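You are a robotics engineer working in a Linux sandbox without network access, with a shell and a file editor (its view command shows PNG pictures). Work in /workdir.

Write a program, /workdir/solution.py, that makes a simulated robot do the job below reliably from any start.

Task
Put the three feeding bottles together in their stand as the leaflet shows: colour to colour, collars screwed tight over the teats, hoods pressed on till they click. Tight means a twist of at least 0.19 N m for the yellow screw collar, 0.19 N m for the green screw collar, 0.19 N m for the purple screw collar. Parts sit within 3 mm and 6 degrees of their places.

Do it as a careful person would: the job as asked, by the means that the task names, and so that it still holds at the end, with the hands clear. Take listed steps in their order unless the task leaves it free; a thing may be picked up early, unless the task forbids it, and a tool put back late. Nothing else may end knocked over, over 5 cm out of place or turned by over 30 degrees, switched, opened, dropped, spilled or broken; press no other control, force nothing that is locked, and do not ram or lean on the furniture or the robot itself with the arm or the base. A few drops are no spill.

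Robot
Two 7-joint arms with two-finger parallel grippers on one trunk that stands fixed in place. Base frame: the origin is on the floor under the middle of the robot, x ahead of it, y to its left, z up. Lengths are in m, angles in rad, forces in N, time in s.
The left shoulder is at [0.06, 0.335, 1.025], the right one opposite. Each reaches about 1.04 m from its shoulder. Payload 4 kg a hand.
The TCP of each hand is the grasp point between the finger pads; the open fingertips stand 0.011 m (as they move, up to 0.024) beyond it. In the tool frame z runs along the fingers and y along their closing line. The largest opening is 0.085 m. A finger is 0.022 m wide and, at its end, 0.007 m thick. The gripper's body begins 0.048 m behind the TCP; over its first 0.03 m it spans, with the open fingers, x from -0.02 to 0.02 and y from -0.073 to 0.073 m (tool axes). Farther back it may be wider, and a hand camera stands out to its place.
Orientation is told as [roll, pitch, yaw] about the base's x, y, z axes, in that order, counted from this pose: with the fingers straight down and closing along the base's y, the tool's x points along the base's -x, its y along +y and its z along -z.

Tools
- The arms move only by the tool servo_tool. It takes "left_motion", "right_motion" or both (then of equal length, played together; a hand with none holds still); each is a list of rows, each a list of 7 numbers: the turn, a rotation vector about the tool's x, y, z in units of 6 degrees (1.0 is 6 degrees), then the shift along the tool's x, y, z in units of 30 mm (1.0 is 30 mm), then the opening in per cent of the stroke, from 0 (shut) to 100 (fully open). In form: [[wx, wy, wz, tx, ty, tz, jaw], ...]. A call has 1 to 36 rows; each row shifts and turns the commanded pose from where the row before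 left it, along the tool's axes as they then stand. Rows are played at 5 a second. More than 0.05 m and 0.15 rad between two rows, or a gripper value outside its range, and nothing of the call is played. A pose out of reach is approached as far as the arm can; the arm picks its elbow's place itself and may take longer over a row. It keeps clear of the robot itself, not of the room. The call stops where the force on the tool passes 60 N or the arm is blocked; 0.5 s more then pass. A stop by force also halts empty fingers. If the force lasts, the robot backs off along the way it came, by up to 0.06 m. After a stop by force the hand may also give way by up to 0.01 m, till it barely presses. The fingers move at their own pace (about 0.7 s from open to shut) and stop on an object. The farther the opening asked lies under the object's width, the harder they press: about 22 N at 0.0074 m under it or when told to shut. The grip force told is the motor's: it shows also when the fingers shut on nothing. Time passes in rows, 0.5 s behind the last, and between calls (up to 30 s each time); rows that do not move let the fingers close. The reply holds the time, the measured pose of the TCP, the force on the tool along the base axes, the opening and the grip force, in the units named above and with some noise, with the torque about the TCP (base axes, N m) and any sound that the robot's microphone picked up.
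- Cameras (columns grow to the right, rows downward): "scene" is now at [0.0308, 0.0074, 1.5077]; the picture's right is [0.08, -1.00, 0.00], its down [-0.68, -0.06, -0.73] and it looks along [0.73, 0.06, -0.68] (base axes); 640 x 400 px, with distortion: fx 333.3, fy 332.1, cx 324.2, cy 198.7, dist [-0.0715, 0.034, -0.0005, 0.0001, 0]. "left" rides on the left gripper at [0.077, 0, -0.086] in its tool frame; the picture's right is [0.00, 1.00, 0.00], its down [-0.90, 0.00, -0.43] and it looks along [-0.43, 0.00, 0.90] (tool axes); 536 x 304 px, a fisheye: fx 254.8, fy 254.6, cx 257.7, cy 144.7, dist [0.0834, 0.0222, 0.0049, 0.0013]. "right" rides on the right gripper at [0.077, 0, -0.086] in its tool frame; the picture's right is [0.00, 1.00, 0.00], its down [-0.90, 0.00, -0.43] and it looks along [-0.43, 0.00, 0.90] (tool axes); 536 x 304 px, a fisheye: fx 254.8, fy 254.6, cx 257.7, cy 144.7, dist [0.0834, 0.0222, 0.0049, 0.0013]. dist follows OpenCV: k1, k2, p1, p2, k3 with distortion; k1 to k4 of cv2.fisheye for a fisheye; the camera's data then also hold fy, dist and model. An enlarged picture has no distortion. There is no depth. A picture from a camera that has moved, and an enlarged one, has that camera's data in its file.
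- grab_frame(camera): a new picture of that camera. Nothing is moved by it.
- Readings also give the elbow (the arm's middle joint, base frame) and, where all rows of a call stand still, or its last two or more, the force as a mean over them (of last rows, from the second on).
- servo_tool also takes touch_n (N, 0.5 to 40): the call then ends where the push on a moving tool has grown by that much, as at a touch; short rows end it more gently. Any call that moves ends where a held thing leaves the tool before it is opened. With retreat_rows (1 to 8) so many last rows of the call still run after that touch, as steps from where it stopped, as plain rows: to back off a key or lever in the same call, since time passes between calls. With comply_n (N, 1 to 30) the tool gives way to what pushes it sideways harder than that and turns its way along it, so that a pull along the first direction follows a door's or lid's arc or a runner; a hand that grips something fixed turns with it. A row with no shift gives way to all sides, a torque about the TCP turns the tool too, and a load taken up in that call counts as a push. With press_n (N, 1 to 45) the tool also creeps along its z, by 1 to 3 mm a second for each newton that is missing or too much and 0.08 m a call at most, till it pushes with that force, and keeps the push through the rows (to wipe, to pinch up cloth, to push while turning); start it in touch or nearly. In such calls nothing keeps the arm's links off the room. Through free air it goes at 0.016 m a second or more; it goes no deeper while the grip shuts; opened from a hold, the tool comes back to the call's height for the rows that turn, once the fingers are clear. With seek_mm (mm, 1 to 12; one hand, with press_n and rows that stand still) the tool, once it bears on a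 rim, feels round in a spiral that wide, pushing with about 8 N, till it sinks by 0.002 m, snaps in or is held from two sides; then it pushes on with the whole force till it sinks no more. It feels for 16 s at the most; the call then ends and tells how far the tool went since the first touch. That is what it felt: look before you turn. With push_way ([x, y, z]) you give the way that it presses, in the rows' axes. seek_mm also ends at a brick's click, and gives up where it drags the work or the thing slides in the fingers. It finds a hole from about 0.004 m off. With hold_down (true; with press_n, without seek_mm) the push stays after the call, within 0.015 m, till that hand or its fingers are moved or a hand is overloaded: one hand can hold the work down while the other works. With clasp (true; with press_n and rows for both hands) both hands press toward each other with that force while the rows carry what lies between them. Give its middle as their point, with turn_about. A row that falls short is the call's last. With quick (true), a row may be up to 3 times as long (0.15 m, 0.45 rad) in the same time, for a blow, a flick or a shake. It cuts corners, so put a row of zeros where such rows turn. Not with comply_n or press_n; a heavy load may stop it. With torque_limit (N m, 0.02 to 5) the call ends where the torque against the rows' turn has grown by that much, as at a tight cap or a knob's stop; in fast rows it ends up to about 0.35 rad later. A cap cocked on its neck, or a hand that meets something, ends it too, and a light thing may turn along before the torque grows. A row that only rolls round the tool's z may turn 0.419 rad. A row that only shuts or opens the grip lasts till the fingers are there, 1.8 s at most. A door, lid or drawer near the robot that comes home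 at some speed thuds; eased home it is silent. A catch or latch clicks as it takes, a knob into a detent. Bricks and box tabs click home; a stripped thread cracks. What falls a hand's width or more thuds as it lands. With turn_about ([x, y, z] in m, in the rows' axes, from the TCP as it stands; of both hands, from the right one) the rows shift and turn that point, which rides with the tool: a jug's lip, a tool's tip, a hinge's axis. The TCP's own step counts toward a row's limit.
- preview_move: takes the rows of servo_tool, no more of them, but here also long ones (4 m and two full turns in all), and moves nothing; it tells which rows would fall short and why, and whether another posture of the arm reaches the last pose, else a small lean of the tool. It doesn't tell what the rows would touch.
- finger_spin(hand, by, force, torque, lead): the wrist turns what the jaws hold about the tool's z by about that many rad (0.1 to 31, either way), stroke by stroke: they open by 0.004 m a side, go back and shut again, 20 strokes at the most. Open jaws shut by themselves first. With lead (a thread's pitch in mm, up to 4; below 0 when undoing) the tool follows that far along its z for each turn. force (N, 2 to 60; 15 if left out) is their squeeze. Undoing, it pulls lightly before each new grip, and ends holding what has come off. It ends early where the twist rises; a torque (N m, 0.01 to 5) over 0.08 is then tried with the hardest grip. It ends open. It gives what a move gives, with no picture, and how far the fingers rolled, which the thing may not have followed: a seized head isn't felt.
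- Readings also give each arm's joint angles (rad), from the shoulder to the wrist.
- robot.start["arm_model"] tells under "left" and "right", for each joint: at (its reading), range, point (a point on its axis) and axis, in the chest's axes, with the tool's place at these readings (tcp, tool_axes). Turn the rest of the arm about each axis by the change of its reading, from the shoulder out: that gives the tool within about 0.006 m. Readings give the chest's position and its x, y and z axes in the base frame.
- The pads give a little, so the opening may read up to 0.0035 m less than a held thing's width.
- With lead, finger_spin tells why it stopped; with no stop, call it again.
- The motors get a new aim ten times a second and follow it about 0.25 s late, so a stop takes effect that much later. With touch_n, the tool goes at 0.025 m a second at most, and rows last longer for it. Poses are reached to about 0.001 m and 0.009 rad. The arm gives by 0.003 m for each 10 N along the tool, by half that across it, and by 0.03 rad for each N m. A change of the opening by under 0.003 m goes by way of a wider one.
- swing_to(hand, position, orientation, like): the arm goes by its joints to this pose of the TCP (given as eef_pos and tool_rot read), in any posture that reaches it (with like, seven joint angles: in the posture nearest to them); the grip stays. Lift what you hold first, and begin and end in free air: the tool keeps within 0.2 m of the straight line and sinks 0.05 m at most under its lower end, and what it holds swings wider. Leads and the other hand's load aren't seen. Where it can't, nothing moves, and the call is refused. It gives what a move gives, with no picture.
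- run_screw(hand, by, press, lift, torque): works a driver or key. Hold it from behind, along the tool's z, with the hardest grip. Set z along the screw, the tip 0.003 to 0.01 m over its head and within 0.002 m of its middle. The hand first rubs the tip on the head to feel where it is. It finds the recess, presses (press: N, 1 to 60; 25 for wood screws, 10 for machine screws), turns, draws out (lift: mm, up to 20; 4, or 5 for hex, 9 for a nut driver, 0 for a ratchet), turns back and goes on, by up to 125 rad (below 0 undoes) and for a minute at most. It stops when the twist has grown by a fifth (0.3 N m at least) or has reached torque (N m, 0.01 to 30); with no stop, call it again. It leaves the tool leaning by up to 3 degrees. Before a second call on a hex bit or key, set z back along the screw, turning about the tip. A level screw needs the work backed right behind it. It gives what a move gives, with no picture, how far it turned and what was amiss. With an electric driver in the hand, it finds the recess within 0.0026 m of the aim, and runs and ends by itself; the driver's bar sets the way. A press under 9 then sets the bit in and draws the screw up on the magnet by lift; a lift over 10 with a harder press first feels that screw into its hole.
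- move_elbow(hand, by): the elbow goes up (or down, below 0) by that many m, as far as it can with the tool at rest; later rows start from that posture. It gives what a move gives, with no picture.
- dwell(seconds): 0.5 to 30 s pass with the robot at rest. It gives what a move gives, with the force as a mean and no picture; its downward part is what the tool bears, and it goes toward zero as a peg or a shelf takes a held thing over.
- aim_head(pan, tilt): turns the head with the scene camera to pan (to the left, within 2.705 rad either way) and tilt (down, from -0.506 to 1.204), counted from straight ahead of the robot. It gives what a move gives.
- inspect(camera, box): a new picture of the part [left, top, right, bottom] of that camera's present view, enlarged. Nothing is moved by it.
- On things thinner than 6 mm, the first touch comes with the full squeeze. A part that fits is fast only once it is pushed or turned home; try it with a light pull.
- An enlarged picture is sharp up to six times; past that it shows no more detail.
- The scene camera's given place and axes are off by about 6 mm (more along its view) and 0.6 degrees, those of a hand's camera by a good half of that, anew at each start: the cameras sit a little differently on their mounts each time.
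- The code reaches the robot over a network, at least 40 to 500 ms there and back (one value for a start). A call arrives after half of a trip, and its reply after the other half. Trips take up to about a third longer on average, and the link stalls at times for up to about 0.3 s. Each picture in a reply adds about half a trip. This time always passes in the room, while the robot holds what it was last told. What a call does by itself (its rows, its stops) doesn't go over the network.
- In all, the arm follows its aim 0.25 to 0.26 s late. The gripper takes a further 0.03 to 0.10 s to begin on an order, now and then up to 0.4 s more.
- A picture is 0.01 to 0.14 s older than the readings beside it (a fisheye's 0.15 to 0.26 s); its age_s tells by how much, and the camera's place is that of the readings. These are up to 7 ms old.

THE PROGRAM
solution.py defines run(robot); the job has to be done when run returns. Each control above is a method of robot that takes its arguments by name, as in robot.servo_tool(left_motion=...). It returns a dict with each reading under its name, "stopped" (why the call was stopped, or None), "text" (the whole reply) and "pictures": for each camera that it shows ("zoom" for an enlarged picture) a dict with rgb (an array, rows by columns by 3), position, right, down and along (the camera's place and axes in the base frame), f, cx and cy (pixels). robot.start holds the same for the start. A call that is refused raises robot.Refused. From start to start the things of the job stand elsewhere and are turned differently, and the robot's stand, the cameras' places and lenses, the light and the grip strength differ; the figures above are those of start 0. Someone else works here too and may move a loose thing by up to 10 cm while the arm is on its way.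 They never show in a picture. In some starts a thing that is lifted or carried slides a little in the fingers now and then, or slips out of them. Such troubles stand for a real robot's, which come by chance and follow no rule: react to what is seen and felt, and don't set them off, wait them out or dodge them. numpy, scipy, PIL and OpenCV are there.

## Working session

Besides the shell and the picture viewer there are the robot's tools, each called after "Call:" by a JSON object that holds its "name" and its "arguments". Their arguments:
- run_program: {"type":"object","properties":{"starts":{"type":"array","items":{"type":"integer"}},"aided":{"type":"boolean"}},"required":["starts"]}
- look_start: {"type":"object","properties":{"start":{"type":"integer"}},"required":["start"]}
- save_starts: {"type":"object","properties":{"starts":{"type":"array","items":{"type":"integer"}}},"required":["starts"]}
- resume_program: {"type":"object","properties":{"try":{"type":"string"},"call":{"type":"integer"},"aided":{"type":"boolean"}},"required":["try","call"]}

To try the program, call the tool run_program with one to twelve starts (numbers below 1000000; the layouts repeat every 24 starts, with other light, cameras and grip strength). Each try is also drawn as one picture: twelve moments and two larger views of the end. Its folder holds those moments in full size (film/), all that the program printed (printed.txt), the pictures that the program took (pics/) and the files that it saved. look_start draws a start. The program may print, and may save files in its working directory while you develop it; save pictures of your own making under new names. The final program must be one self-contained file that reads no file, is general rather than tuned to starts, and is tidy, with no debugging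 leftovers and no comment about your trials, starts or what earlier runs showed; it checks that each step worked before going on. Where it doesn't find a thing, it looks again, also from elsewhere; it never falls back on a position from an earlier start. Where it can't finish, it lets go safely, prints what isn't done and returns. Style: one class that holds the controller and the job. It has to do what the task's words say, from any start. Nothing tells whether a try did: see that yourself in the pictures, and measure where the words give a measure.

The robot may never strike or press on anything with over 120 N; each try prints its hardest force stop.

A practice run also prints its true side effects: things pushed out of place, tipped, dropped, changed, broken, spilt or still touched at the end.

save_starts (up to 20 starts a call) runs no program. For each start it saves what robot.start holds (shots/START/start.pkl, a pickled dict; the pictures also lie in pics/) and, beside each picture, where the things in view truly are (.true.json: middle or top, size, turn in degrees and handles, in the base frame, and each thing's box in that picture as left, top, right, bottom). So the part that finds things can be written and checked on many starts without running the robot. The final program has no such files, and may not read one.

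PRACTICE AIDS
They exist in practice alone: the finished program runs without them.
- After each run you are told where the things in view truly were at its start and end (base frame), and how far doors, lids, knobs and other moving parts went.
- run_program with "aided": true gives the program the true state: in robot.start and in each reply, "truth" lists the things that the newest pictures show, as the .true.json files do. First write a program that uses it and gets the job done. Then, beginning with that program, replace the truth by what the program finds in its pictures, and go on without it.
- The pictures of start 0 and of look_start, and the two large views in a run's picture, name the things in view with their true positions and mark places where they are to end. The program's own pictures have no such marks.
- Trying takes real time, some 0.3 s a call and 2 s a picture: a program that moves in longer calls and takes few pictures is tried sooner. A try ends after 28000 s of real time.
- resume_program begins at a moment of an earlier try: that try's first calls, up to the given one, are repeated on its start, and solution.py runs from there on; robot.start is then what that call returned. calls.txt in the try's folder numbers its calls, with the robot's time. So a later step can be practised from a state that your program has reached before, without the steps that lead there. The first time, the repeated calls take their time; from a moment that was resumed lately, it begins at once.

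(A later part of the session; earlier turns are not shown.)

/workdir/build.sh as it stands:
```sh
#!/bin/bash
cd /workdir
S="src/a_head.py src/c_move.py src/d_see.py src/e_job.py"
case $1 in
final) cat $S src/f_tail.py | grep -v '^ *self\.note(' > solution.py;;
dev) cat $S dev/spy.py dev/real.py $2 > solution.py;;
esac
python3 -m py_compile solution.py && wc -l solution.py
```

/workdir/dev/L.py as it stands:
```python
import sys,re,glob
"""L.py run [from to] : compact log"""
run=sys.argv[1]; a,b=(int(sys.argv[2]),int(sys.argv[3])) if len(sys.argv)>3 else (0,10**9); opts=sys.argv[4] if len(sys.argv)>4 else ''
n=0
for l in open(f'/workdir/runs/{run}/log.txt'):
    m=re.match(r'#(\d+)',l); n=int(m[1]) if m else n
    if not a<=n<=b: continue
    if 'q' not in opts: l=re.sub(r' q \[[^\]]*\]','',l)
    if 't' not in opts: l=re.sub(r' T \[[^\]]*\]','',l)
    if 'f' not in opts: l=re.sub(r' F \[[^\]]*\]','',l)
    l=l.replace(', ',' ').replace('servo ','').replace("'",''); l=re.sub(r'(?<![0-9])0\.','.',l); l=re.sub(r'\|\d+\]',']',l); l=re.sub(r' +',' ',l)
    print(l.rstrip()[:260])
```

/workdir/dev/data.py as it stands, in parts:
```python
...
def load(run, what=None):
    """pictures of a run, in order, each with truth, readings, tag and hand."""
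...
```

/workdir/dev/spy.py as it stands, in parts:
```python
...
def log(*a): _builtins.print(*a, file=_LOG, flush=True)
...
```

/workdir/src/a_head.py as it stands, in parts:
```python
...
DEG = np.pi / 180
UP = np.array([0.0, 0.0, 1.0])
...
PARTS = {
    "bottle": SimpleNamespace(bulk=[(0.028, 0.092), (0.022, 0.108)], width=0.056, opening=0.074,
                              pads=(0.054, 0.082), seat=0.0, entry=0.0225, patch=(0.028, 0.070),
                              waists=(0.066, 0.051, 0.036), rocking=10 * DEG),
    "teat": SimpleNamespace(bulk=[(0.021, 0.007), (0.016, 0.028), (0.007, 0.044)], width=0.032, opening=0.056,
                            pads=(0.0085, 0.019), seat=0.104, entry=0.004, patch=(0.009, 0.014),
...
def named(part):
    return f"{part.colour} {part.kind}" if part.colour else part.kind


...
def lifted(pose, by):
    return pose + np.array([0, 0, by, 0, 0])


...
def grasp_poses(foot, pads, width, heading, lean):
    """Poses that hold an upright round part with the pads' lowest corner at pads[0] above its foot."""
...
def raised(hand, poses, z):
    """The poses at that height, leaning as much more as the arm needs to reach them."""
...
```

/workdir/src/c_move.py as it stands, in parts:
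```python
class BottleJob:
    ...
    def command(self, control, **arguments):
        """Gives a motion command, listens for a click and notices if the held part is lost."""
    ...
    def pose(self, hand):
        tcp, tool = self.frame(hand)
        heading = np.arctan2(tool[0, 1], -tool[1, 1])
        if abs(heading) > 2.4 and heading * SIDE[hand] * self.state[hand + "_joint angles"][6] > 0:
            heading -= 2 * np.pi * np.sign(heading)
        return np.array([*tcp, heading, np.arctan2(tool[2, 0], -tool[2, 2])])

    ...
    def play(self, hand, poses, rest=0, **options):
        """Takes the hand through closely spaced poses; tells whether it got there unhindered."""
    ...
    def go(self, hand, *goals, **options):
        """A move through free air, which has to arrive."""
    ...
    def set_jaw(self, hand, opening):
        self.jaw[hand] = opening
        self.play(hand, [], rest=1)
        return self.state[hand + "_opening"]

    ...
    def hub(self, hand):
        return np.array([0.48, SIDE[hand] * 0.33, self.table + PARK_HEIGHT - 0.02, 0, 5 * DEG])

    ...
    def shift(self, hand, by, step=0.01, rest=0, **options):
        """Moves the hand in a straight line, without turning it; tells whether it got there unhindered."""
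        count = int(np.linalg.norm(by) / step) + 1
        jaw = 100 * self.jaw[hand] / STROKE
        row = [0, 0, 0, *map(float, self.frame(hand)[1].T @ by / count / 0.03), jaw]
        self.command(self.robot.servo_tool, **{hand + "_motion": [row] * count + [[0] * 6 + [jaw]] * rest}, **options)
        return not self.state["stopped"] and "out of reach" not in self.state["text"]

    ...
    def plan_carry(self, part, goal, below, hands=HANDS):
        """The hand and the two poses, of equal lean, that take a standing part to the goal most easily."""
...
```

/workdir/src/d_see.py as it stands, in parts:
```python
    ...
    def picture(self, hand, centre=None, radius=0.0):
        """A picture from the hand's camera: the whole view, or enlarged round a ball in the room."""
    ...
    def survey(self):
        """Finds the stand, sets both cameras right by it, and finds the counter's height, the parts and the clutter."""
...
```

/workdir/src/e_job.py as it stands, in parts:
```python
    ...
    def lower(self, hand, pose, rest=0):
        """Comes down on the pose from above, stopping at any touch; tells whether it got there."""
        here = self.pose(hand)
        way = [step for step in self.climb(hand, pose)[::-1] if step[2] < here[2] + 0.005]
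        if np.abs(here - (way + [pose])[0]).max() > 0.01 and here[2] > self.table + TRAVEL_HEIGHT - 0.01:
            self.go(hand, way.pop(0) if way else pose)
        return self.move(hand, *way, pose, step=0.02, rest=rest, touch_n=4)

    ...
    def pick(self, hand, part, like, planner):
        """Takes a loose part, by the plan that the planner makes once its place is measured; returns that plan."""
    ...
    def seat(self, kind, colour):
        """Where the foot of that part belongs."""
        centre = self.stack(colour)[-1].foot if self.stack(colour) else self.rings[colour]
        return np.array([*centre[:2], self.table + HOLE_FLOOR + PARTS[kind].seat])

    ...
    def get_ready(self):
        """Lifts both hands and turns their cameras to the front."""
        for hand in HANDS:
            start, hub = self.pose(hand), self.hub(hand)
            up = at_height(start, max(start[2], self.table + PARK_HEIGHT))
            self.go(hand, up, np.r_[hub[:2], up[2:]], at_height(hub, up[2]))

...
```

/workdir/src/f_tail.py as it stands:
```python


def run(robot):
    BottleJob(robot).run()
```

View /workdir/view/b.png

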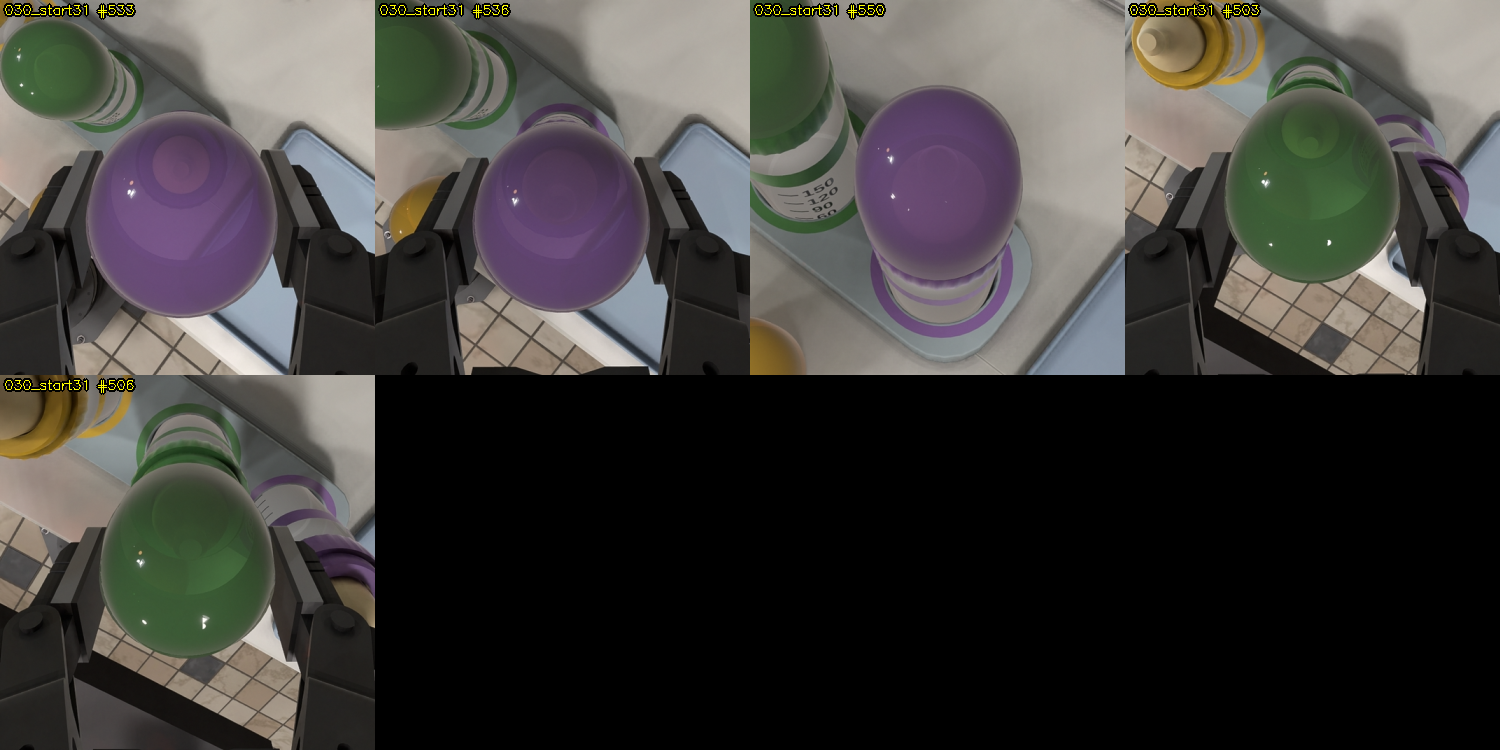

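```bash
cd /workdir; sed -n 543,549p runs/030_start31/calls.txt | cut -c1-150; sed -n 329,335p runs/030_start2/calls.txt | cut -c1-150; ls runs/030_start31/*.pkl runs/030_start2/*.pkl runs/030_start46/*.pkl| tr '\n' ' '
cat > dev/x1.py <<'E'
def MAIN(job):
    h='right'; job.jaw[h]=0
    job.command(job.robot.dwell, seconds=2)
    for _ in range(4): job.shift(h, 0.001*UP, rest=2)
    job.command(job.robot.dwell, seconds=2)
    job.set_jaw(h, 0.07)
    job.shift(h, 0.05*UP, rest=2); job.picture(h)
E
./build.sh dev dev/x1.py
```

```text
543 1174.6 s servo_tool
544 1175.6 s servo_tool
545 1176.6 s servo_tool
546 1178.0 s servo_tool
547 1179.4 s servo_tool
548 1180.7 s servo_tool
549 1182.6 s servo_tool
329 663.1 s servo_tool
330 664.3 s servo_tool
331 666.0 s servo_tool
332 666.1 s inspect
333 668.8 s servo_tool
334 672.9 s servo_tool
335 677.7 s servo_tool
runs/030_start2/state265.pkl runs/030_start2/state338.pkl runs/030_start2/state351.pkl runs/030_start2/state384.pkl runs/030_start2/state394.pkl runs/030_start2/state404.pkl runs/030_start2/state414.pkl runs/030_start2/state425.pkl runs/030_start2/state435.pkl runs/030_start2/state446.pkl runs/030_start2/state456.pkl runs/030_start2/state465.pkl runs/030_start2/state485.pkl runs/030_start2/state517.pkl runs/030_start2/state541.pkl runs/030_start2/state565.pkl runs/030_start31/state185.pkl runs/030_start46/state180.pkl runs/030_start46/state509.pkl runs/030_start46/state558.pkl runs/030_start46/state600.pkl runs/030_start46/state608.pkl runs/030_start46/state616.pkl runs/030_start46/state624.pkl runs/030_start46/state632.pkl runs/030_start46/state640.pkl runs/030_start46/state647.pkl 1728 solution.py
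```

Call:
{"name": "resume_program", "arguments": {"try": "030_start31", "call": 545, "aided": true}}

```text
start 31: the program ran to its end; ended at 1097 s after 9 calls; force stops 4, the hardest at 72 N; side effects: none; picture: runs/031_start31/film.png
truly, at the start (base frame, m): bottle stand middle [0.61, 0.04, 0.915], turned -90.0 degrees; yellow feeding bottle middle [0.652, 0.332, 0.958], turned -110.0 degrees; wide teat middle [0.543, 0.531, 0.922], turned 95.0 degrees; green feeding bottle middle [0.627, 0.236, 0.958], turned -4.0 degrees; wide teat middle [0.712, 0.102, 0.922], turned -169.0 degrees; purple feeding bottle middle [0.652, 0.418, 0.958], turned -70.0 degrees; wide teat middle [0.518, 0.141, 0.922], turned 156.0 degrees; yellow screw collar middle [0.555, -0.336, 0.914], turned -91.0 degrees; yellow bottle hood middle [0.506, 0.002, 0.923], turned -172.0 degrees; green screw collar middle [0.558, -0.164, 0.914], turned -91.0 degrees; green bottle hood middle [0.712, -0.026, 0.923], turned -8.0 degrees; purple screw collar middle [0.557, -0.25, 0.914], turned -91.0 degrees; purple bottle hood middle [0.64, -0.297, 0.927], turned 8.0 degrees; collar tray middle [0.601, -0.25, 0.906], turned -91.0 degrees; bottle tray middle [0.608, 0.332, 0.906], turned -90.0 degrees; squeezed orange peel middle [0.785, -0.2, 0.913], turned -90.0 degrees
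truly, at the end (base frame, m): bottle stand middle [0.612, 0.036, 0.915], turned -91.0 degrees; yellow feeding bottle middle [0.613, 0.124, 0.962], turned -160.0 degrees; wide teat middle [0.515, -0.087, 0.922], turned 17.0 degrees; green feeding bottle middle [0.613, 0.036, 0.962], turned -33.0 degrees; wide teat middle [0.612, 0.124, 1.034], turned -152.0 degrees; purple feeding bottle middle [0.611, -0.053, 0.962], turned -165.0 degrees; wide teat middle [0.611, -0.053, 1.034], turned 145.0 degrees; yellow screw collar middle [0.555, -0.336, 0.914], turned -91.0 degrees; yellow bottle hood middle [0.5, 0.005, 0.923], turned -177.0 degrees; green screw collar middle [0.515, -0.087, 0.91], turned -56.0 degrees; purple screw collar middle [0.557, -0.25, 0.914], turned -91.0 degrees; purple bottle hood middle [0.64, -0.297, 0.927], turned 8.0 degrees; bottle tray middle [0.633, 0.316, 0.906], turned -91.0 degrees; bottle leaflet middle [0.717, 0.725, 1.033], turned -92.0 degrees
clock 1097.2 troubles 0
```

```bash
cd /workdir; cat > dev/x1.py <<'E'
def MAIN(job):
    S=_pickle.load(open('/workdir/runs/030_start2/state338.pkl','rb')); vars(job).update({k:v for k,v in S.items() if k!='read'}); job.held=None
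    h='left'; job.jaw[h]=0
    job.command(job.robot.dwell, seconds=2)
    for _ in range(4): job.shift(h, 0.008*UP, rest=5)
    job.command(job.robot.dwell, seconds=2); job.picture(h)
    job.shift(h, -0.032*UP, rest=5)
    o='right'; job.jaw[o]=0
    p=np.array([0.55,-0.24,0.904+0.024,100*DEG,30*DEG])
    job.go(o, job.hub(o), raised(o,p,1.12)); job.lower(o, lifted(p,0.01)); job.shift(o,-0.02*UP,step=0.002,touch_n=3); job.picture(o)
    for _ in range(8):
        job.shift(h, 0.004*UP, rest=3); log('other F', job.state['right_contact_force'])
    job.picture(h)
E
./build.sh dev dev/x1.py
```

```text
1734 solution.py
```

Call:
{"name": "resume_program", "arguments": {"try": "030_start2", "call": 331, "aided": true}}

```text
start 2: the program ran to its end; ended at 696 s after 21 calls; force stops 0; side effects: fb tops is still touched; picture: runs/032_start2/film.png
truly, at the start (base frame, m): bottle stand middle [0.56, 0.09, 0.915], turned -90.0 degrees; yellow feeding bottle middle [0.489, 0.577, 0.954], turned -85.0 degrees; wide teat middle [0.497, 0.37, 0.926], turned -5.0 degrees; green feeding bottle middle [0.475, 0.101, 0.954], turned 93.0 degrees; wide teat middle [0.644, 0.229, 0.922], turned -106.0 degrees; purple feeding bottle middle [0.602, 0.468, 0.958], turned -70.0 degrees; wide teat middle [0.498, 0.303, 0.926], turned 171.0 degrees; yellow screw collar middle [0.54, -0.298, 0.914], turned -70.0 degrees; yellow bottle hood middle [0.625, -0.11, 0.927], turned 105.0 degrees; green screw collar middle [0.483, -0.111, 0.915], turned 0.0 degrees; green bottle hood middle [0.618, -0.205, 0.927], turned -90.0 degrees; purple screw collar middle [0.53, -0.204, 0.914], turned -90.0 degrees; purple bottle hood middle [0.618, -0.291, 0.927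], turned -90.0 degrees; bottle tray middle [0.558, 0.382, 0.906], turned -90.0 degrees; collar tray middle [0.574, -0.205, 0.906], turned -90.0 degrees; clear feeding bottle middle [0.745, 0.31, 0.975], turned -90.0 degrees
truly, at the end (base frame, m): bottle stand middle [0.56, 0.09, 0.915], turned -90.0 degrees; yellow feeding bottle middle [0.56, 0.178, 0.962], turned -122.0 degrees; wide teat middle [0.497, 0.37, 0.926], turned -5.0 degrees; green feeding bottle middle [0.56, 0.09, 0.962], turned 78.0 degrees; wide teat middle [0.644, 0.229, 0.922], turned -106.0 degrees; purple feeding bottle middle [0.561, 0.002, 0.962], turned -120.0 degrees; wide teat middle [0.498, 0.303, 0.926], turned 171.0 degrees; yellow screw collar middle [0.56, 0.178, 1.018], turned 12.0 degrees; yellow bottle hood middle [0.626, -0.11, 0.927], turned 106.0 degrees; green screw collar middle [0.484, -0.112, 0.915], turned 0.0 degrees; green bottle hood middle [0.619, -0.205, 0.927], turned -90.0 degrees; purple screw collar middle [0.561, 0.002, 1.018], turned -72.0 degrees; purple bottle hood middle [0.618, -0.291, 0.927], turned -90.0 degrees; collar tray middle [0.575, -0.205, 0.906], turned -90.0 degrees; squeezed orange peel middle [0.735, -0.15, 0.913], turned -90.0 degrees; orange half middle [0.68, -0.438, 0.922], turned -90.0 degrees
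truly, parts that move: formula water dispenser amount dial turns from 0 (shut) to 110 (open) degrees: 0 at the start, 0 to 0 on the way, 0 at the end; formula water dispenser start button slides from 0 (shut) to 3 (open) mm: -0 at the start, -0 to -0 on the way, -0 at the end; steam steriliser lid turns from 0 (shut) to 88 (open) degrees: -0 at the start, -0 to -0 on the way, -0 at the end; steam steriliser start button slides from 0 (shut) to 3 (open) mm: -0 at the start, -0 to -0 on the way, -0 at the end
clock 696.1 troubles 2
```

```bash
cd /workdir; python3 dev/L.py 032_start2 0 30 ft | cut -c1-200; ls runs/032_start2/pics
```

```text
#1 [657.3] dwell l n=0 [.4288 -.1041 .9478] h-55.5 l6.5 r-2.3 F [-.3 .4 .2] T [-.02 .0 .04] o .0001 g 29.7 {seconds: 2}
#1 [657.3] dwell r n=0 [.3374 -.6298 1.235] h-30.4 l-.4 r.2 F [-.7 -.5 .0] T [.01 -.02 .01] o .0681 g .0 {seconds: 2}
#2 [659.0] l n=6 [.4277 -.1045 .9559] h-55.5 l6.5 r-2.3 F [.7 .4 .5] T [.02 .03 -.01] o .0001 g 30.0
#3 [660.8] l n=6 [.4276 -.1044 .9636] h-55.5 l6.5 r-2.3 F [-.2 -.1 -.6] T [.0 .03 .02] o .0001 g 29.6
#4 [662.6] l n=6 [.4276 -.1043 .9719] h-55.5 l6.5 r-2.3 F [-.7 -.2 .2] T [.01 -.01 -.01] o .0001 g 29.5
#5 [664.3] l n=6 [.4269 -.1045 .9796] h-55.5 l6.5 r-2.3 F [.1 .2 .0] T [.01 -.02 .02] o .0001 g 29.4
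#6 [666.9] dwell l n=0 [.4269 -.1045 .9797] h-55.5 l6.5 r-2.3 F [.2 .4 -.3] T [.02 .04 -.02] o .0001 g 29.9 {seconds: 2}
#6 [666.9] dwell r n=0 [.3374 -.6298 1.235] h-30.4 l-.4 r.2 F [-.7 .0 -.4] T [.02 -.03 .02] o .0681 g .1 {seconds: 2}
#7 grab_frame {camera: left}
#8 [669.4] l n=9 [.4263 -.1041 .9487] h-55.5 l6.5 r-2.3 F [-.3 -.5 -.1] T [-.02 -.05 .03] o .0001 g 29.9
#9 [675.1] r n=22 [.5509 -.2393 1.1202] h100.0 l29.8 r.1 F [.4 .0 .7] T [.03 -.01 -.01] o .0 g 27.6
#10 [683.1] r n=12 [.5509 -.2402 .9385] h100.0 l29.8 r.1 F [.5 .1 .0] T [-.02 .01 -.01] o .0 g 27.1 {touch_n: 4}
#11 [685.1] r n=11 [.5499 -.2389 .9302] h100.0 l29.8 r.1 F [.0 -.4 .2] T [.01 .01 .02] o .0 g 27.3 {touch_n: 3} stopped in row 7 (right hand): the force on the tool changed by as much as was asked; th
#12 grab_frame {camera: right}
#13 [686.6] l n=4 [.4257 -.1034 .954] h-55.5 l6.5 r-2.3 F [.0 .1 .0] T [.03 .0 .01] o .0001 g 29.9
other F [.3 .8 -.3]
#14 [687.9] l n=4 [.4247 -.1039 .9569] h-55.5 l6.5 r-2.3 F [-.3 .1 -.5] T [.02 .03 .05] o .0001 g 28.8
other F [-.5 .0 -.1]
#15 [689.3] l n=4 [.4267 -.1043 .9606] h-55.5 l6.5 r-2.3 F [-.4 .6 .0] T [.01 .0 .0] o .0001 g 29.9
other F [-.1 -.4 .0]
#16 [690.6] l n=4 [.4262 -.1041 .965] h-55.5 l6.5 r-2.3 F [.5 .4 -.5] T [.03 .0 .0] o .0001 g 29.7
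other F [.6 -.1 -.5]
#17 [692.0] l n=4 [.4266 -.1048 .9691] h-55.5 l6.5 r-2.3 F [.6 -.4 -.3] T [-.01 .03 .01] o .0001 g 29.6
other F [.8 .3 .7]
#18 [693.4] l n=4 [.4266 -.105 .973] h-55.5 l6.5 r-2.3 F [-.1 .5 -1.0] T [.0 .01 -.01] o .0001 g 29.6
other F [.1 -.3 .4]
#19 [694.7] l n=4 [.4267 -.1048 .9772] h-55.5 l6.5 r-2.3 F [-.1 -.3 .8] T [.0 .03 -.04] o .0001 g 29.8
other F [.3 -.3 .5]
#20 [696.1] l n=4 [.4265 -.1046 .981] h-55.5 l6.5 r-2.3 F [-.8 -1.2 .0] T [.02 .0 .0] o .0001 g 29.4
other F [-.1 -.6 .7]
#21 grab_frame {camera: left}
PRINT clock 696.1 troubles 2
385_left.json
385_left.png
390_right.json
390_right.png
399_left.json
399_left.png
```

```bash
cd /workdir; cat > dev/x1.py <<'E'
def MAIN(job):
    job.get_ready(); job.sight_clutter=lambda hand: np.zeros((1,3)); job.survey()
    part=next(p for p in job.parts if named(p)=='green collar'); h='left'; goal=job.seat('collar','green')
    plan=job.plan_carry(part,goal,[],[h]); job.withdraw=lambda *a: None
    job.pick(h,part,plan.pick,lambda: job.plan_carry(part,goal,[],[h]))
    job.command(job.robot.dwell, seconds=2)
    for _ in range(4): job.shift(h, 0.008*UP, rest=5)
    job.command(job.robot.dwell, seconds=2); job.picture(h)
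    job.shift(h, -0.032*UP, rest=5)
    o='right'; job.jaw[o]=0
    p=np.array([0.574,-0.245,0.904+0.024,100*DEG,30*DEG])
    job.go(o, job.hub(o), raised(o,p,1.12)); job.lower(o, lifted(p,0.01)); job.shift(o,-0.02*UP,step=0.002,touch_n=3); job.picture(o)
    for _ in range(8):
        job.shift(h, 0.004*UP, rest=3); log('other F', job.state['right_contact_force'])
    job.picture(h)
E
./build.sh dev dev/x1.py
```

```text
1736 solution.py
```

Call:
{"name": "run_program", "arguments": {"starts": [2,26], "aided": true}}

```text
start 2: the program ran to its end; ended at 187 s after 103 calls; force stops 0; side effects: fb tops is still touched; fb green collar is still touched; picture: runs/033_start2/film.png
truly, at the start (base frame, m): bottle stand middle [0.56, 0.09, 0.915], turned -90.0 degrees; yellow feeding bottle middle [0.489, 0.577, 0.954], turned -85.0 degrees; wide teat middle [0.497, 0.37, 0.926], turned -5.0 degrees; green feeding bottle middle [0.475, 0.101, 0.954], turned 93.0 degrees; wide teat middle [0.644, 0.229, 0.922], turned -106.0 degrees; purple feeding bottle middle [0.602, 0.468, 0.958], turned -70.0 degrees; wide teat middle [0.498, 0.303, 0.926], turned 171.0 degrees; yellow screw collar middle [0.54, -0.298, 0.914], turned -70.0 degrees; yellow bottle hood middle [0.625, -0.11, 0.927], turned 105.0 degrees; green screw collar middle [0.483, -0.111, 0.915], turned 0.0 degrees; green bottle hood middle [0.618, -0.205, 0.927], turned -90.0 degrees; purple screw collar middle [0.53, -0.204, 0.914], turned -90.0 degrees; purple bottle hood middle [0.618, -0.291, 0.927], turned -90.0 degrees; bottle tray middle [0.558, 0.382, 0.906], turned -90.0 degrees; collar tray middle [0.574, -0.205, 0.906], turned -90.0 degrees; clear feeding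 bottle middle [0.745, 0.31, 0.975], turned -90.0 degrees
truly, at the end (base frame, m): bottle stand middle [0.56, 0.09, 0.915], turned -90.0 degrees; yellow feeding bottle middle [0.489, 0.577, 0.954], turned -85.0 degrees; wide teat middle [0.497, 0.37, 0.926], turned -5.0 degrees; green feeding bottle middle [0.475, 0.101, 0.954], turned 93.0 degrees; wide teat middle [0.644, 0.229, 0.922], turned -106.0 degrees; purple feeding bottle middle [0.602, 0.468, 0.958], turned -70.0 degrees; wide teat middle [0.498, 0.303, 0.926], turned 171.0 degrees; yellow screw collar middle [0.539, -0.297, 0.923], turned -70.0 degrees; yellow bottle hood middle [0.627, -0.111, 0.948], turned 105.0 degrees; green screw collar middle [0.485, -0.11, 0.943], turned 0.0 degrees; green bottle hood middle [0.619, -0.205, 0.94], turned -91.0 degrees; purple screw collar middle [0.53, -0.204, 0.932], turned -91.0 degrees; purple bottle hood middle [0.618, -0.291, 0.933], turned -91.0 degrees; collar tray middle [0.574, -0.203, 0.921], turned -91.0 degrees; squeezed orange peel middle [0.735, -0.15, 0.913], turned -90.0 degrees; orange half middle [0.68, -0.438, 0.922], turned -90.0 degrees
truly, parts that move: formula water dispenser amount dial turns from 0 (shut) to 110 (open) degrees: 0 at the start, 0 to 0 on the way, 0 at the end; formula water dispenser start button slides from 0 (shut) to 3 (open) mm: -0 at the start, -0 to -0 on the way, -0 at the end; probe thermometer power button slides from 0 (shut) to 2 (open) mm: -0 at the start, -0 to -0 on the way, -0 at the end; steam steriliser lid turns from 0 (shut) to 88 (open) degrees: -0 at the start, -0 to -0 on the way, -0 at the end
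clock 187.3 troubles 0

start 26: the program ran to its end; ended at 206 s after 100 calls; force stops 0; side effects: fb tops is still touched; fb green collar is still touched; picture: runs/033_start26/film.png
truly, at the start (base frame, m): bottle stand middle [0.56, 0.09, 0.915], turned -90.0 degrees; yellow feeding bottle middle [0.489, 0.577, 0.954], turned -85.0 degrees; wide teat middle [0.497, 0.37, 0.926], turned -5.0 degrees; green feeding bottle middle [0.475, 0.101, 0.954], turned 93.0 degrees; wide teat middle [0.644, 0.229, 0.922], turned -106.0 degrees; purple feeding bottle middle [0.602, 0.468, 0.958], turned -70.0 degrees; wide teat middle [0.498, 0.303, 0.926], turned 171.0 degrees; yellow screw collar middle [0.54, -0.298, 0.914], turned -70.0 degrees; yellow bottle hood middle [0.625, -0.11, 0.927], turned 105.0 degrees; green screw collar middle [0.483, -0.111, 0.915], turned 0.0 degrees; green bottle hood middle [0.618, -0.205, 0.927], turned -90.0 degrees; purple screw collar middle [0.53, -0.204, 0.914], turned -90.0 degrees; purple bottle hood middle [0.618, -0.291, 0.927], turned -90.0 degrees; collar tray middle [0.574, -0.205, 0.906], turned -90.0 degrees; bottle tray middle [0.558, 0.382, 0.906], turned -90.0 degrees
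truly, at the end (base frame, m): bottle stand middle [0.56, 0.09, 0.915], turned -90.0 degrees; yellow feeding bottle middle [0.489, 0.577, 0.954], turned -85.0 degrees; wide teat middle [0.497, 0.37, 0.926], turned -5.0 degrees; green feeding bottle middle [0.475, 0.101, 0.954], turned 93.0 degrees; wide teat middle [0.644, 0.229, 0.922], turned -106.0 degrees; purple feeding bottle middle [0.602, 0.468, 0.958], turned -70.0 degrees; wide teat middle [0.498, 0.303, 0.926], turned 171.0 degrees; yellow screw collar middle [0.541, -0.299, 0.923], turned -70.0 degrees; yellow bottle hood middle [0.627, -0.111, 0.948], turned 105.0 degrees; green screw collar middle [0.485, -0.112, 0.943], turned 0.0 degrees; green bottle hood middle [0.62, -0.206, 0.94], turned -90.0 degrees; purple screw collar middle [0.531, -0.205, 0.931], turned -90.0 degrees; purple bottle hood middle [0.619, -0.292, 0.933], turned -90.0 degrees; collar tray middle [0.575, -0.204, 0.921], turned -90.0 degrees; squeezed orange peel middle [0.735, -0.15, 0.913], turned -90.0 degrees; orange half middle [0.68, -0.438, 0.922], turned -90.0 degrees
truly, parts that move: formula water dispenser amount dial turns from 0 (shut) to 110 (open) degrees: 0 at the start, 0 to 0 on the way, 0 at the end; formula water dispenser start button slides from 0 (shut) to 3 (open) mm: -0 at the start, -0 to -0 on the way, -0 at the end; probe thermometer power button slides from 0 (shut) to 2 (open) mm: -0 at the start, -0 to -0 on the way, -0 at the end; soda maker gas button slides from 0 (shut) to 6 (open) mm: -0 at the start, -0 to -0 on the way, -0 at the end; steam steriliser lid turns from 0 (shut) to 88 (open) degrees: -0 at the start, -0 to -0 on the way, -0 at the end
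clock 205.2 troubles 0
```

```bash
cd /workdir; for s in 2 26; do grep -A40 "NOTE PICK" runs/033_start$s/log.txt | sed 's/ q \[[^]]*\]//; s/, / /g' | cut -c1-170; done
```

```text
NOTE PICK green collar left cost 0.1 pick [ 0.4828 -0.1093  0.9272 -0.8102  0.1047] put [ 0.559   0.0911  1.0307 -0.4547  0.1047]
#76 [131.9|134] servo l n=2 [0.4819 -0.1088 1.1195] h-46.4 l9.2 r-0.1 F [0.0 -0.8 -0.4] T [-0.01 0.0 0.0] o 0.068 g 0.0   
#77 [139.3|136] servo l n=12 [0.485 -0.1106 0.959] h-46.3 l6.0 r-0.1 F [-1.0 -0.1 -0.7] T [0.01 -0.01 0.02] o 0.068 g 0.0 {'touch_n': 4}  
#78 inspect {'camera': 'left' 'box': [182 98 335 251]}
NOTE LOCATE green collar moved [-0.1  -0.4  1.3] tilt 0.0 level True score 0.53 | ERR [0.8 0.  1. ] tilt 0
#79 [141.8|139] servo l n=4 [0.4826 -0.1097 0.937] h-46.3 l5.9 r-0.1 F [0.6 -0.6 -1.0] T [0.01 0.02 -0.02] o 0.068 g 0.1 {'touch_n': 4}  
#80 [142.9|140] servo l n=2 [0.4826 -0.11 0.9276] h-46.4 l6.0 r-0.2 F [0.4 -0.6 0.0] T [-0.02 -0.02 -0.01] o 0.068 g 0.0 {'touch_n': 4}  
#81 [144.4|142] servo l n=1 [0.4826 -0.1103 0.9278] h-46.5 l5.9 r0.3 F [-0.7 0.4 0.1] T [-0.01 0.0 0.07] o 0.056 g 36.8   
#82 inspect {'camera': 'left' 'box': [174 116 341 283]}
NOTE GRIP collar FIRST still [-0.6 -0.3 -0.0] 0.23 slid [ 0.5 -0.7 -1.4] turned [-0.0  -0.1  -0.0] 0.54 | ERR [0.2 0.9 1.1] tilt 0
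#83 [148.2|149] dwell l n=0 [0.4826 -0.1104 0.9278] h-46.6 l5.8 r0.3 F [0.1 0.0 0.0] T [0.09 0.0 0.03] o 0.056 g 36.8 {'seconds': 2}  
#83 [148.2|149] dwell r n=0 [0.3424 -0.625 1.2206] h-30.3 l-0.1 r-0.1 F [-0.4 0.0 0.7] T [0.01 -0.01 0.03] o 0.0853 g 0.1 {'seconds': 2}  
#84 [149.9|150] servo l n=6 [0.4823 -0.11 0.9349] h-46.8 l5.8 r0.3 F [-0.6 -0.5 -2.2] T [-0.06 -0.03 -0.01] o 0.056 g 36.3   
#85 [151.7|152] servo l n=6 [0.4823 -0.1101 0.9433] h-46.8 l5.8 r0.3 F [-0.2 -0.1 -0.8] T [0.01 0.05 0.0] o 0.056 g 36.5   
#86 [153.5|154] servo l n=6 [0.482 -0.1093 0.9506] h-46.8 l5.7 r0.3 F [-0.2 0.4 -1.2] T [0.01 0.1 -0.01] o 0.056 g 37.1   
#87 [155.4|156] servo l n=6 [0.4827 -0.1091 0.9597] h-46.8 l5.7 r0.3 F [-1.0 0.8 -1.4] T [0.06 0.05 -0.02] o 0.056 g 36.4   
#88 [158.0|158] dwell l n=0 [0.4827 -0.1091 0.9597] h-46.8 l5.8 r0.3 F [0.1 0.2 -1.9] T [0.0 0.07 -0.01] o 0.056 g 36.4 {'seconds': 2}  
#88 [158.0|158] dwell r n=0 [0.3424 -0.625 1.2206] h-30.3 l-0.1 r-0.1 F [-0.5 0.2 -0.1] T [-0.01 0.0 0.01] o 0.0853 g 0.0 {'seconds': 2}  
#89 grab_frame {'camera': 'left'}
#90 [160.5|162] servo l n=9 [0.4825 -0.1091 0.9279] h-46.8 l5.9 r0.3 F [0.3 -1.0 0.9] T [-0.01 -0.01 -0.01] o 0.056 g 36.0   
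#91 [166.3|170] servo r n=22 [0.5727 -0.2479 1.1204] h99.8 l29.8 r0.1 F [0.0 -0.2 0.2] T [0.0 0.0 0.03] o 0.0 g 30.2   
#92 [174.3|179] servo r n=12 [0.5736 -0.2461 0.9377] h100.2 l30.1 r0.0 F [-0.1 -0.2 0.0] T [-0.01 0.04 0.06] o 0.0 g 30.3 {'touch_n': 4}  
#93 [176.3|184] servo r n=11 [0.5727 -0.2438 0.93] h100.1 l30.1 r0.1 F [0.2 0.9 0.2] T [0.02 -0.03 0.02] o 0.0 g 27.2 {'touch_n': 3} stopped in row 7 (right hand): the fo
#94 grab_frame {'camera': 'right'}
#95 [177.7|189] servo l n=4 [0.4825 -0.1088 0.9309] h-46.7 l5.6 r0.2 F [0.2 0.0 -3.0] T [0.07 0.04 0.0] o 0.056 g 37.0   
other F [-1.3 0.1 3.5]
#96 [179.1|192] servo l n=4 [0.4821 -0.1094 0.9346] h-46.6 l5.7 r0.1 F [0.6 -0.4 -4.6] T [0.14 -0.02 0.08] o 0.056 g 36.7   
other F [-1.0 -0.2 5.9]
#97 [180.5|195] servo l n=4 [0.4826 -0.1095 0.9378] h-46.6 l5.7 r0.0 F [1.4 -0.3 -5.8] T [0.14 -0.06 0.09] o 0.056 g 36.5   
other F [-1.8 0.4 8.3]
#98 [181.8|199] servo l n=4 [0.4828 -0.1097 0.9421] h-46.7 l5.7 r-0.1 F [2.6 -1.8 -7.2] T [0.17 -0.08 0.02] o 0.056 g 36.8   
other F [-2.0 -0.7 11.3]
#99 [183.2|202] servo l n=4 [0.4826 -0.1099 0.9456] h-46.6 l5.7 r-0.2 F [2.8 -2.0 -9.1] T [0.12 -0.11 0.05] o 0.056 g 36.7   
other F [-3.6 -0.4 14.3]
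#100 [184.6|206] servo l n=4 [0.483 -0.1089 0.9484] h-46.7 l5.7 r-0.2 F [3.5 -3.0 -10.0] T [0.14 -0.18 0.07] o 0.056 g 36.5   
other F [-2.8 1.6 15.8]
#101 [185.9|209] servo l n=4 [0.4828 -0.109 0.9524] h-46.7 l5.8 r-0.3 F [5.5 -4.4 -10.7] T [0.2 -0.23 0.08] o 0.056 g 36.4   
other F [-3.8 0.8 18.5]
#102 [187.3|212] servo l n=4 [0.483 -0.1088 0.9555] h-46.7 l5.8 r-0.3 F [3.8 -4.0 -11.3] T [0.2 -0.24 0.0] o 0.056 g 36.5   
other F [-3.6 1.2 21.1]
#103 grab_frame {'camera': 'left'}
NOTE PICK green collar left cost 0.1 pick [ 0.4827 -0.1102  0.9274 -0.8113  0.1047] put [ 0.5589  0.0908  1.0309 -0.4552  0.1047]
#73 [142.8|134] servo l n=2 [0.4833 -0.1113 1.1203] h-46.6 l9.1 r-0.2 F [-0.8 -0.7 0.1] T [0.01 -0.03 0.0] o 0.0682 g 0.0   
#74 [150.5|137] servo l n=12 [0.4822 -0.1101 0.9582] h-46.2 l6.3 r-0.1 F [0.6 -0.2 0.2] T [0.0 0.01 0.03] o 0.0682 g 0.1 {'touch_n': 4}  
#75 inspect {'camera': 'left' 'box': [179 94 334 249]}
NOTE LOCATE green collar moved [-0.2  0.0  1.1] tilt 0.0 level True score 0.52 | ERR [ 0.6 -0.3  1. ] tilt 0
#76 [153.6|140] servo l n=3 [0.4823 -0.1097 0.9382] h-46.2 l6.2 r-0.1 F [0.5 0.1 -0.5] T [0.0 -0.01 -0.01] o 0.0682 g 0.3 {'touch_n': 4}  
#77 [155.1|142] servo l n=3 [0.4824 -0.1101 0.9273] h-46.2 l6.3 r-0.1 F [0.6 0.1 -0.4] T [0.0 0.0 -0.01] o 0.0682 g 0.1 {'touch_n': 4}  
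#78 [156.8|143] servo l n=1 [0.4823 -0.11 0.9275] h-46.2 l6.3 r-0.1 F [-0.2 -0.8 0.3] T [0.14 0.01 0.07] o 0.056 g 27.7   
#79 inspect {'camera': 'left' 'box': [173 115 341 283]}
NOTE GRIP collar FIRST still [-0.6 -0.5 -0.0] 0.26 slid [ 0.1 -0.1 -1.1] turned [-0.0 -0.1 -0.0] 0.54 | ERR [ 0.8 -0.2  1. ] tilt 0
#80 [161.4|150] dwell l n=0 [0.4823 -0.11 0.9275] h-46.2 l6.3 r-0.1 F [0.2 0.4 1.4] T [0.08 0.0 0.06] o 0.056 g 26.9 {'seconds': 2}  
#80 [161.4|150] dwell r n=0 [0.3398 -0.6305 1.2208] h-29.9 l0.1 r0.1 F [0.1 0.5 0.3] T [-0.01 -0.02 0.0] o 0.0854 g 0.3 {'seconds': 2}  
#81 [163.4|151] servo l n=6 [0.4823 -0.1099 0.9355] h-46.2 l6.1 r-0.1 F [0.0 0.0 -2.2] T [0.03 0.04 0.02] o 0.056 g 27.5   
#82 [165.4|153] servo l n=6 [0.4824 -0.1099 0.9432] h-46.2 l6.2 r0.0 F [-0.2 0.6 -1.7] T [-0.05 0.04 -0.02] o 0.056 g 27.8   
#83 [167.5|155] servo l n=6 [0.4823 -0.1101 0.9516] h-46.2 l6.3 r0.0 F [0.4 0.9 -1.8] T [-0.02 0.01 0.04] o 0.056 g 27.0   
#84 [169.5|157] servo l n=6 [0.4823 -0.11 0.9599] h-46.2 l6.2 r0.0 F [-0.1 0.6 -1.2] T [0.02 0.03 -0.02] o 0.056 g 27.4   
#85 [172.3|160] dwell l n=0 [0.4823 -0.11 0.9594] h-46.2 l6.3 r0.0 F [1.2 -0.6 -1.2] T [-0.05 -0.04 0.01] o 0.056 g 27.5 {'seconds': 2}  
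#85 [172.3|160] dwell r n=0 [0.3398 -0.6305 1.2207] h-29.9 l0.1 r0.1 F [-0.1 0.1 0.3] T [0.01 0.01 0.02] o 0.0854 g 0.0 {'seconds': 2}  
#86 grab_frame {'camera': 'left'}
#87 [175.4|165] servo l n=9 [0.4826 -0.1108 0.9277] h-46.2 l6.1 r-0.1 F [-0.2 -1.1 0.4] T [0.06 0.05 0.05] o 0.056 g 27.2   
#88 [181.4|172] servo r n=22 [0.5736 -0.2451 1.1203] h99.7 l30.3 r0.1 F [1.1 -1.3 -0.2] T [0.02 0.02 0.0] o 0.0 g 22.6   
#89 [189.7|180] servo r n=12 [0.574 -0.2456 0.9366] h100.3 l29.7 r-0.3 F [-0.3 -0.4 -0.1] T [-0.01 -0.01 0.0] o 0.0 g 22.6 {'touch_n': 4}  
#90 [191.8|185] servo r n=11 [0.5736 -0.2453 0.9299] h100.3 l29.7 r-0.3 F [0.3 -0.9 -0.7] T [0.06 0.03 0.02] o 0.0 g 22.3 {'touch_n': 3} stopped in row 6 (right hand): th
#91 grab_frame {'camera': 'right'}
#92 [193.9|192] servo l n=4 [0.4822 -0.1102 0.9306] h-46.2 l5.8 r-0.2 F [0.0 -0.1 -2.6] T [0.09 0.03 -0.01] o 0.056 g 27.1   
other F [-1.1 -0.4 2.9]
#93 [195.5|196] servo l n=4 [0.4825 -0.1105 0.9345] h-46.2 l5.9 r-0.3 F [1.1 -0.1 -3.9] T [0.13 -0.03 -0.01] o 0.056 g 26.8   
other F [-0.5 -0.5 6.1]
#94 [197.1|200] servo l n=4 [0.4829 -0.1106 0.9379] h-46.3 l5.9 r-0.4 F [1.6 -0.5 -6.4] T [0.07 0.0 -0.04] o 0.056 g 28.0   
other F [-2.0 -0.9 8.4]
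#95 [198.7|204] servo l n=4 [0.483 -0.1105 0.942] h-46.3 l5.9 r-0.5 F [2.4 -2.4 -7.1] T [0.16 -0.13 -0.07] o 0.056 g 27.5   
other F [-1.9 -0.6 12.1]
#96 [200.3|208] servo l n=4 [0.4834 -0.1105 0.9453] h-46.3 l5.9 r-0.5 F [1.4 -1.7 -8.4] T [0.16 -0.11 -0.03] o 0.056 g 27.3   
other F [-2.2 -1.3 14.9]
#97 [202.0|213] servo l n=4 [0.483 -0.1103 0.9489] h-46.1 l5.9 r-0.7 F [3.1 -1.6 -10.3] T [0.2 -0.16 0.0] o 0.056 g 27.3   
other F [-3.3 -1.1 16.4]
#98 [203.6|217] servo l n=4 [0.483 -0.1106 0.9517] h-46.3 l5.9 r-0.7 F [4.2 -2.5 -10.4] T [0.22 -0.2 0.0] o 0.056 g 27.9   
other F [-3.8 -0.9 19.3]
#99 [205.2|221] servo l n=4 [0.4832 -0.1108 0.955] h-46.2 l5.9 r-0.8 F [4.2 -2.3 -11.1] T [0.22 -0.22 -0.04] o 0.056 g 27.8   
other F [-4.9 -1.7 20.8]
#100 grab_frame {'camera': 'left'}
```

```bash
cd /workdir; cat > dev/x1.py <<'E'
def MAIN(job):
    job.get_ready(); job.sight_clutter=lambda hand: np.zeros((1,3)); job.survey()
    part=next(p for p in job.parts if named(p)=='green collar'); h='left'; goal=job.seat('collar','green')
    plan=job.plan_carry(part,goal,[],[h]); job.withdraw=lambda *a: None
    def planner():
        p=job.plan_carry(part,goal,[],[h]); p.pick=grasp_poses(part.foot,PARTS['collar'].pads,.056,-50*DEG,24*DEG); return p
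    job.pick(h,part,planner().pick,planner)
    o='right'; job.jaw[o]=0
    p=np.array([0.492,-0.185,0.904+0.024+.008,80*DEG,30*DEG])
    job.go(o, job.hub(o), raised(o,p,1.12)); job.lower(o, lifted(p,0.01)); job.shift(o,-0.025*UP,step=0.002,touch_n=3); job.picture(o)
    for _ in range(3): job.shift(o,-0.004*UP,rest=2)
    for _ in range(14):
        job.shift(h, 0.003*UP, rest=3); log('other F', job.state['right_contact_force'], job.state['right_eef_pos'])
        if job.state['left_contact_force'][2] < -34 or job.state['right_contact_force'][2] > 48: break
    job.picture(h)
    if job.state['left_contact_force'][2] < -10:
        base=job.pose(h)
        for d in (2,4,6,8,4,0,-2,-4,-6,-8,-4,0):
            job.play(h,[np.r_[job.pose(h)[:3],base[3]+d*DEG,job.pose(h)[4]]],rest=2); log('other F', job.state['right_contact_force'], job.state['right_eef_pos'])
        job.picture(h)
E
./build.sh dev dev/x1.py
```

```text
1741 solution.py
```

Call:
{"name": "run_program", "arguments": {"starts": [2,26], "aided": true}}

```text
start 2: the program ran to its end; ended at 193 s after 108 calls; force stops 0; side effects: fb tops is still touched; picture: runs/034_start2/film.png
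truly, at the start (base frame, m): bottle stand middle [0.56, 0.09, 0.915], turned -90.0 degrees; yellow feeding bottle middle [0.489, 0.577, 0.954], turned -85.0 degrees; wide teat middle [0.497, 0.37, 0.926], turned -5.0 degrees; green feeding bottle middle [0.475, 0.101, 0.954], turned 93.0 degrees; wide teat middle [0.644, 0.229, 0.922], turned -106.0 degrees; purple feeding bottle middle [0.602, 0.468, 0.958], turned -70.0 degrees; wide teat middle [0.498, 0.303, 0.926], turned 171.0 degrees; yellow screw collar middle [0.54, -0.298, 0.914], turned -70.0 degrees; yellow bottle hood middle [0.625, -0.11, 0.927], turned 105.0 degrees; green screw collar middle [0.483, -0.111, 0.915], turned 0.0 degrees; green bottle hood middle [0.618, -0.205, 0.927], turned -90.0 degrees; purple screw collar middle [0.53, -0.204, 0.914], turned -90.0 degrees; purple bottle hood middle [0.618, -0.291, 0.927], turned -90.0 degrees; bottle tray middle [0.558, 0.382, 0.906], turned -90.0 degrees; collar tray middle [0.574, -0.205, 0.906], turned -90.0 degrees; clear feeding bottle middle [0.745, 0.31, 0.975], turned -90.0 degrees
truly, at the end (base frame, m): bottle stand middle [0.56, 0.09, 0.915], turned -90.0 degrees; yellow feeding bottle middle [0.489, 0.577, 0.954], turned -85.0 degrees; wide teat middle [0.497, 0.37, 0.926], turned -5.0 degrees; green feeding bottle middle [0.475, 0.101, 0.954], turned 93.0 degrees; wide teat middle [0.644, 0.229, 0.922], turned -106.0 degrees; purple feeding bottle middle [0.602, 0.468, 0.958], turned -70.0 degrees; wide teat middle [0.498, 0.303, 0.926], turned 171.0 degrees; yellow screw collar middle [0.55, -0.293, 0.914], turned -66.0 degrees; yellow bottle hood middle [0.621, -0.095, 0.927], turned 111.0 degrees; green screw collar middle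 [0.479, -0.11, 0.918], turned 4.0 degrees; green bottle hood middle [0.621, -0.192, 0.927], turned -85.0 degrees; purple screw collar middle [0.532, -0.202, 0.914], turned -86.0 degrees; purple bottle hood middle [0.628, -0.279, 0.927], turned -86.0 degrees; collar tray middle [0.577, -0.196, 0.906], turned -86.0 degrees; squeezed orange peel middle [0.735, -0.15, 0.913], turned -90.0 degrees; orange half middle [0.68, -0.438, 0.922], turned -90.0 degrees
truly, parts that move: formula water dispenser amount dial turns from 0 (shut) to 110 (open) degrees: 0 at the start, 0 to 0 on the way, 0 at the end; formula water dispenser start button slides from 0 (shut) to 3 (open) mm: -0 at the start, -0 to -0 on the way, -0 at the end; probe thermometer power button slides from 0 (shut) to 2 (open) mm: -0 at the start, -0 to -0 on the way, -0 at the end; soda maker gas button slides from 0 (shut) to 6 (open) mm: -0 at the start, -0 to -0 on the way, -0 at the end; steam steriliser lid turns from 0 (shut) to 88 (open) degrees: -0 at the start, -0 to -0 on the way, -0 at the end
Traceback (most recent call last):
  File "solution.py", line 1712, in run
    try: MAIN(job)
         ~~~~^^^^^
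  File "solution.py", line 1740, in MAIN
    job.play(h,[np.r_[job.pose(h)[:3],base[3]+d*DEG,job.pose(h)[4]]],rest=2); log('other F', job.state['right_contact_force'], job.state['right_eef_pos'])
    ~~~~~~~~^^^^^^^^^^^^^^^^^^^^^^^^^^^^^^^^^^^^^^^^^^^^^^^^^^^^^^^^^^^^^^^^
  File "solution.py", line 458, in play
    self.command(self.robot.servo_tool, **{hand + "_motion": rows}, **options)
    ~~~~~~~~~~~~^^^^^^^^^^^^^^^^^^^^^^^^^^^^^^^^^^^^^^^^^^^^^^^^^^^^^^^^^^^^^^
  File "solution.py", line 422, in command
    raise RuntimeError(f"the {named(held.part)} slipped out of the fingers")
RuntimeError: the green collar slipped out of the fingers

clock 192.8 troubles 0

start 26: the program ran to its end; ended at 217 s after 106 calls; force stops 0; side effects: fb tops is still touched; picture: runs/034_start26/film.png
truly, at the start (base frame, m): bottle stand middle [0.56, 0.09, 0.915], turned -90.0 degrees; yellow feeding bottle middle [0.489, 0.577, 0.954], turned -85.0 degrees; wide teat middle [0.497, 0.37, 0.926], turned -5.0 degrees; green feeding bottle middle [0.475, 0.101, 0.954], turned 93.0 degrees; wide teat middle [0.644, 0.229, 0.922], turned -106.0 degrees; purple feeding bottle middle [0.602, 0.468, 0.958], turned -70.0 degrees; wide teat middle [0.498, 0.303, 0.926], turned 171.0 degrees; yellow screw collar middle [0.54, -0.298, 0.914], turned -70.0 degrees; yellow bottle hood middle [0.625, -0.11, 0.927], turned 105.0 degrees; green screw collar middle [0.483, -0.111, 0.915], turned 0.0 degrees; green bottle hood middle [0.618, -0.205, 0.927], turned -90.0 degrees; purple screw collar middle [0.53, -0.204, 0.914], turned -90.0 degrees; purple bottle hood middle [0.618, -0.291, 0.927], turned -90.0 degrees; collar tray middle [0.574, -0.205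, 0.906], turned -90.0 degrees; bottle tray middle [0.558, 0.382, 0.906], turned -90.0 degrees
truly, at the end (base frame, m): bottle stand middle [0.56, 0.09, 0.915], turned -90.0 degrees; yellow feeding bottle middle [0.489, 0.577, 0.954], turned -85.0 degrees; wide teat middle [0.497, 0.37, 0.926], turned -5.0 degrees; green feeding bottle middle [0.475, 0.101, 0.954], turned 93.0 degrees; wide teat middle [0.644, 0.229, 0.922], turned -106.0 degrees; purple feeding bottle middle [0.602, 0.468, 0.958], turned -70.0 degrees; wide teat middle [0.498, 0.303, 0.926], turned 171.0 degrees; yellow screw collar middle [0.551, -0.293, 0.914], turned -67.0 degrees; yellow bottle hood middle [0.622, -0.099, 0.927], turned 109.0 degrees; green screw collar middle [0.483, -0.11, 0.918], turned 3.0 degrees; green bottle hood middle [0.622, -0.195, 0.927], turned -86.0 degrees; purple screw collar middle [0.535, -0.201, 0.914], turned -86.0 degrees; purple bottle hood middle [0.628, -0.281, 0.927], turned -86.0 degrees; collar tray middle [0.579, -0.198, 0.906], turned -87.0 degrees; squeezed orange peel middle [0.735, -0.15, 0.913], turned -90.0 degrees; orange half middle [0.68, -0.438, 0.922], turned -90.0 degrees
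truly, parts that move: formula water dispenser amount dial turns from 0 (shut) to 110 (open) degrees: 0 at the start, 0 to 0 on the way, 0 at the end; formula water dispenser start button slides from 0 (shut) to 3 (open) mm: -0 at the start, -0 to -0 on the way, -0 at the end; probe thermometer power button slides from 0 (shut) to 2 (open) mm: -0 at the start, -0 to -0 on the way, -0 at the end; soda maker gas button slides from 0 (shut) to 6 (open) mm: -0 at the start, -0 to -0 on the way, -0 at the end; steam steriliser lid turns from 0 (shut) to 88 (open) degrees: -0 at the start, -0 to -0 on the way, -0 at the end
Traceback (most recent call last):
  File "solution.py", line 1712, in run
    try: MAIN(job)
         ~~~~^^^^^
  File "solution.py", line 1740, in MAIN
    job.play(h,[np.r_[job.pose(h)[:3],base[3]+d*DEG,job.pose(h)[4]]],rest=2); log('other F', job.state['right_contact_force'], job.state['right_eef_pos'])
    ~~~~~~~~^^^^^^^^^^^^^^^^^^^^^^^^^^^^^^^^^^^^^^^^^^^^^^^^^^^^^^^^^^^^^^^^
  File "solution.py", line 458, in play
    self.command(self.robot.servo_tool, **{hand + "_motion": rows}, **options)
    ~~~~~~~~~~~~^^^^^^^^^^^^^^^^^^^^^^^^^^^^^^^^^^^^^^^^^^^^^^^^^^^^^^^^^^^^^^
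  File "solution.py", line 422, in command
    raise RuntimeError(f"the {named(held.part)} slipped out of the fingers")
RuntimeError: the green collar slipped out of the fingers

clock 216.5 troubles 0
```

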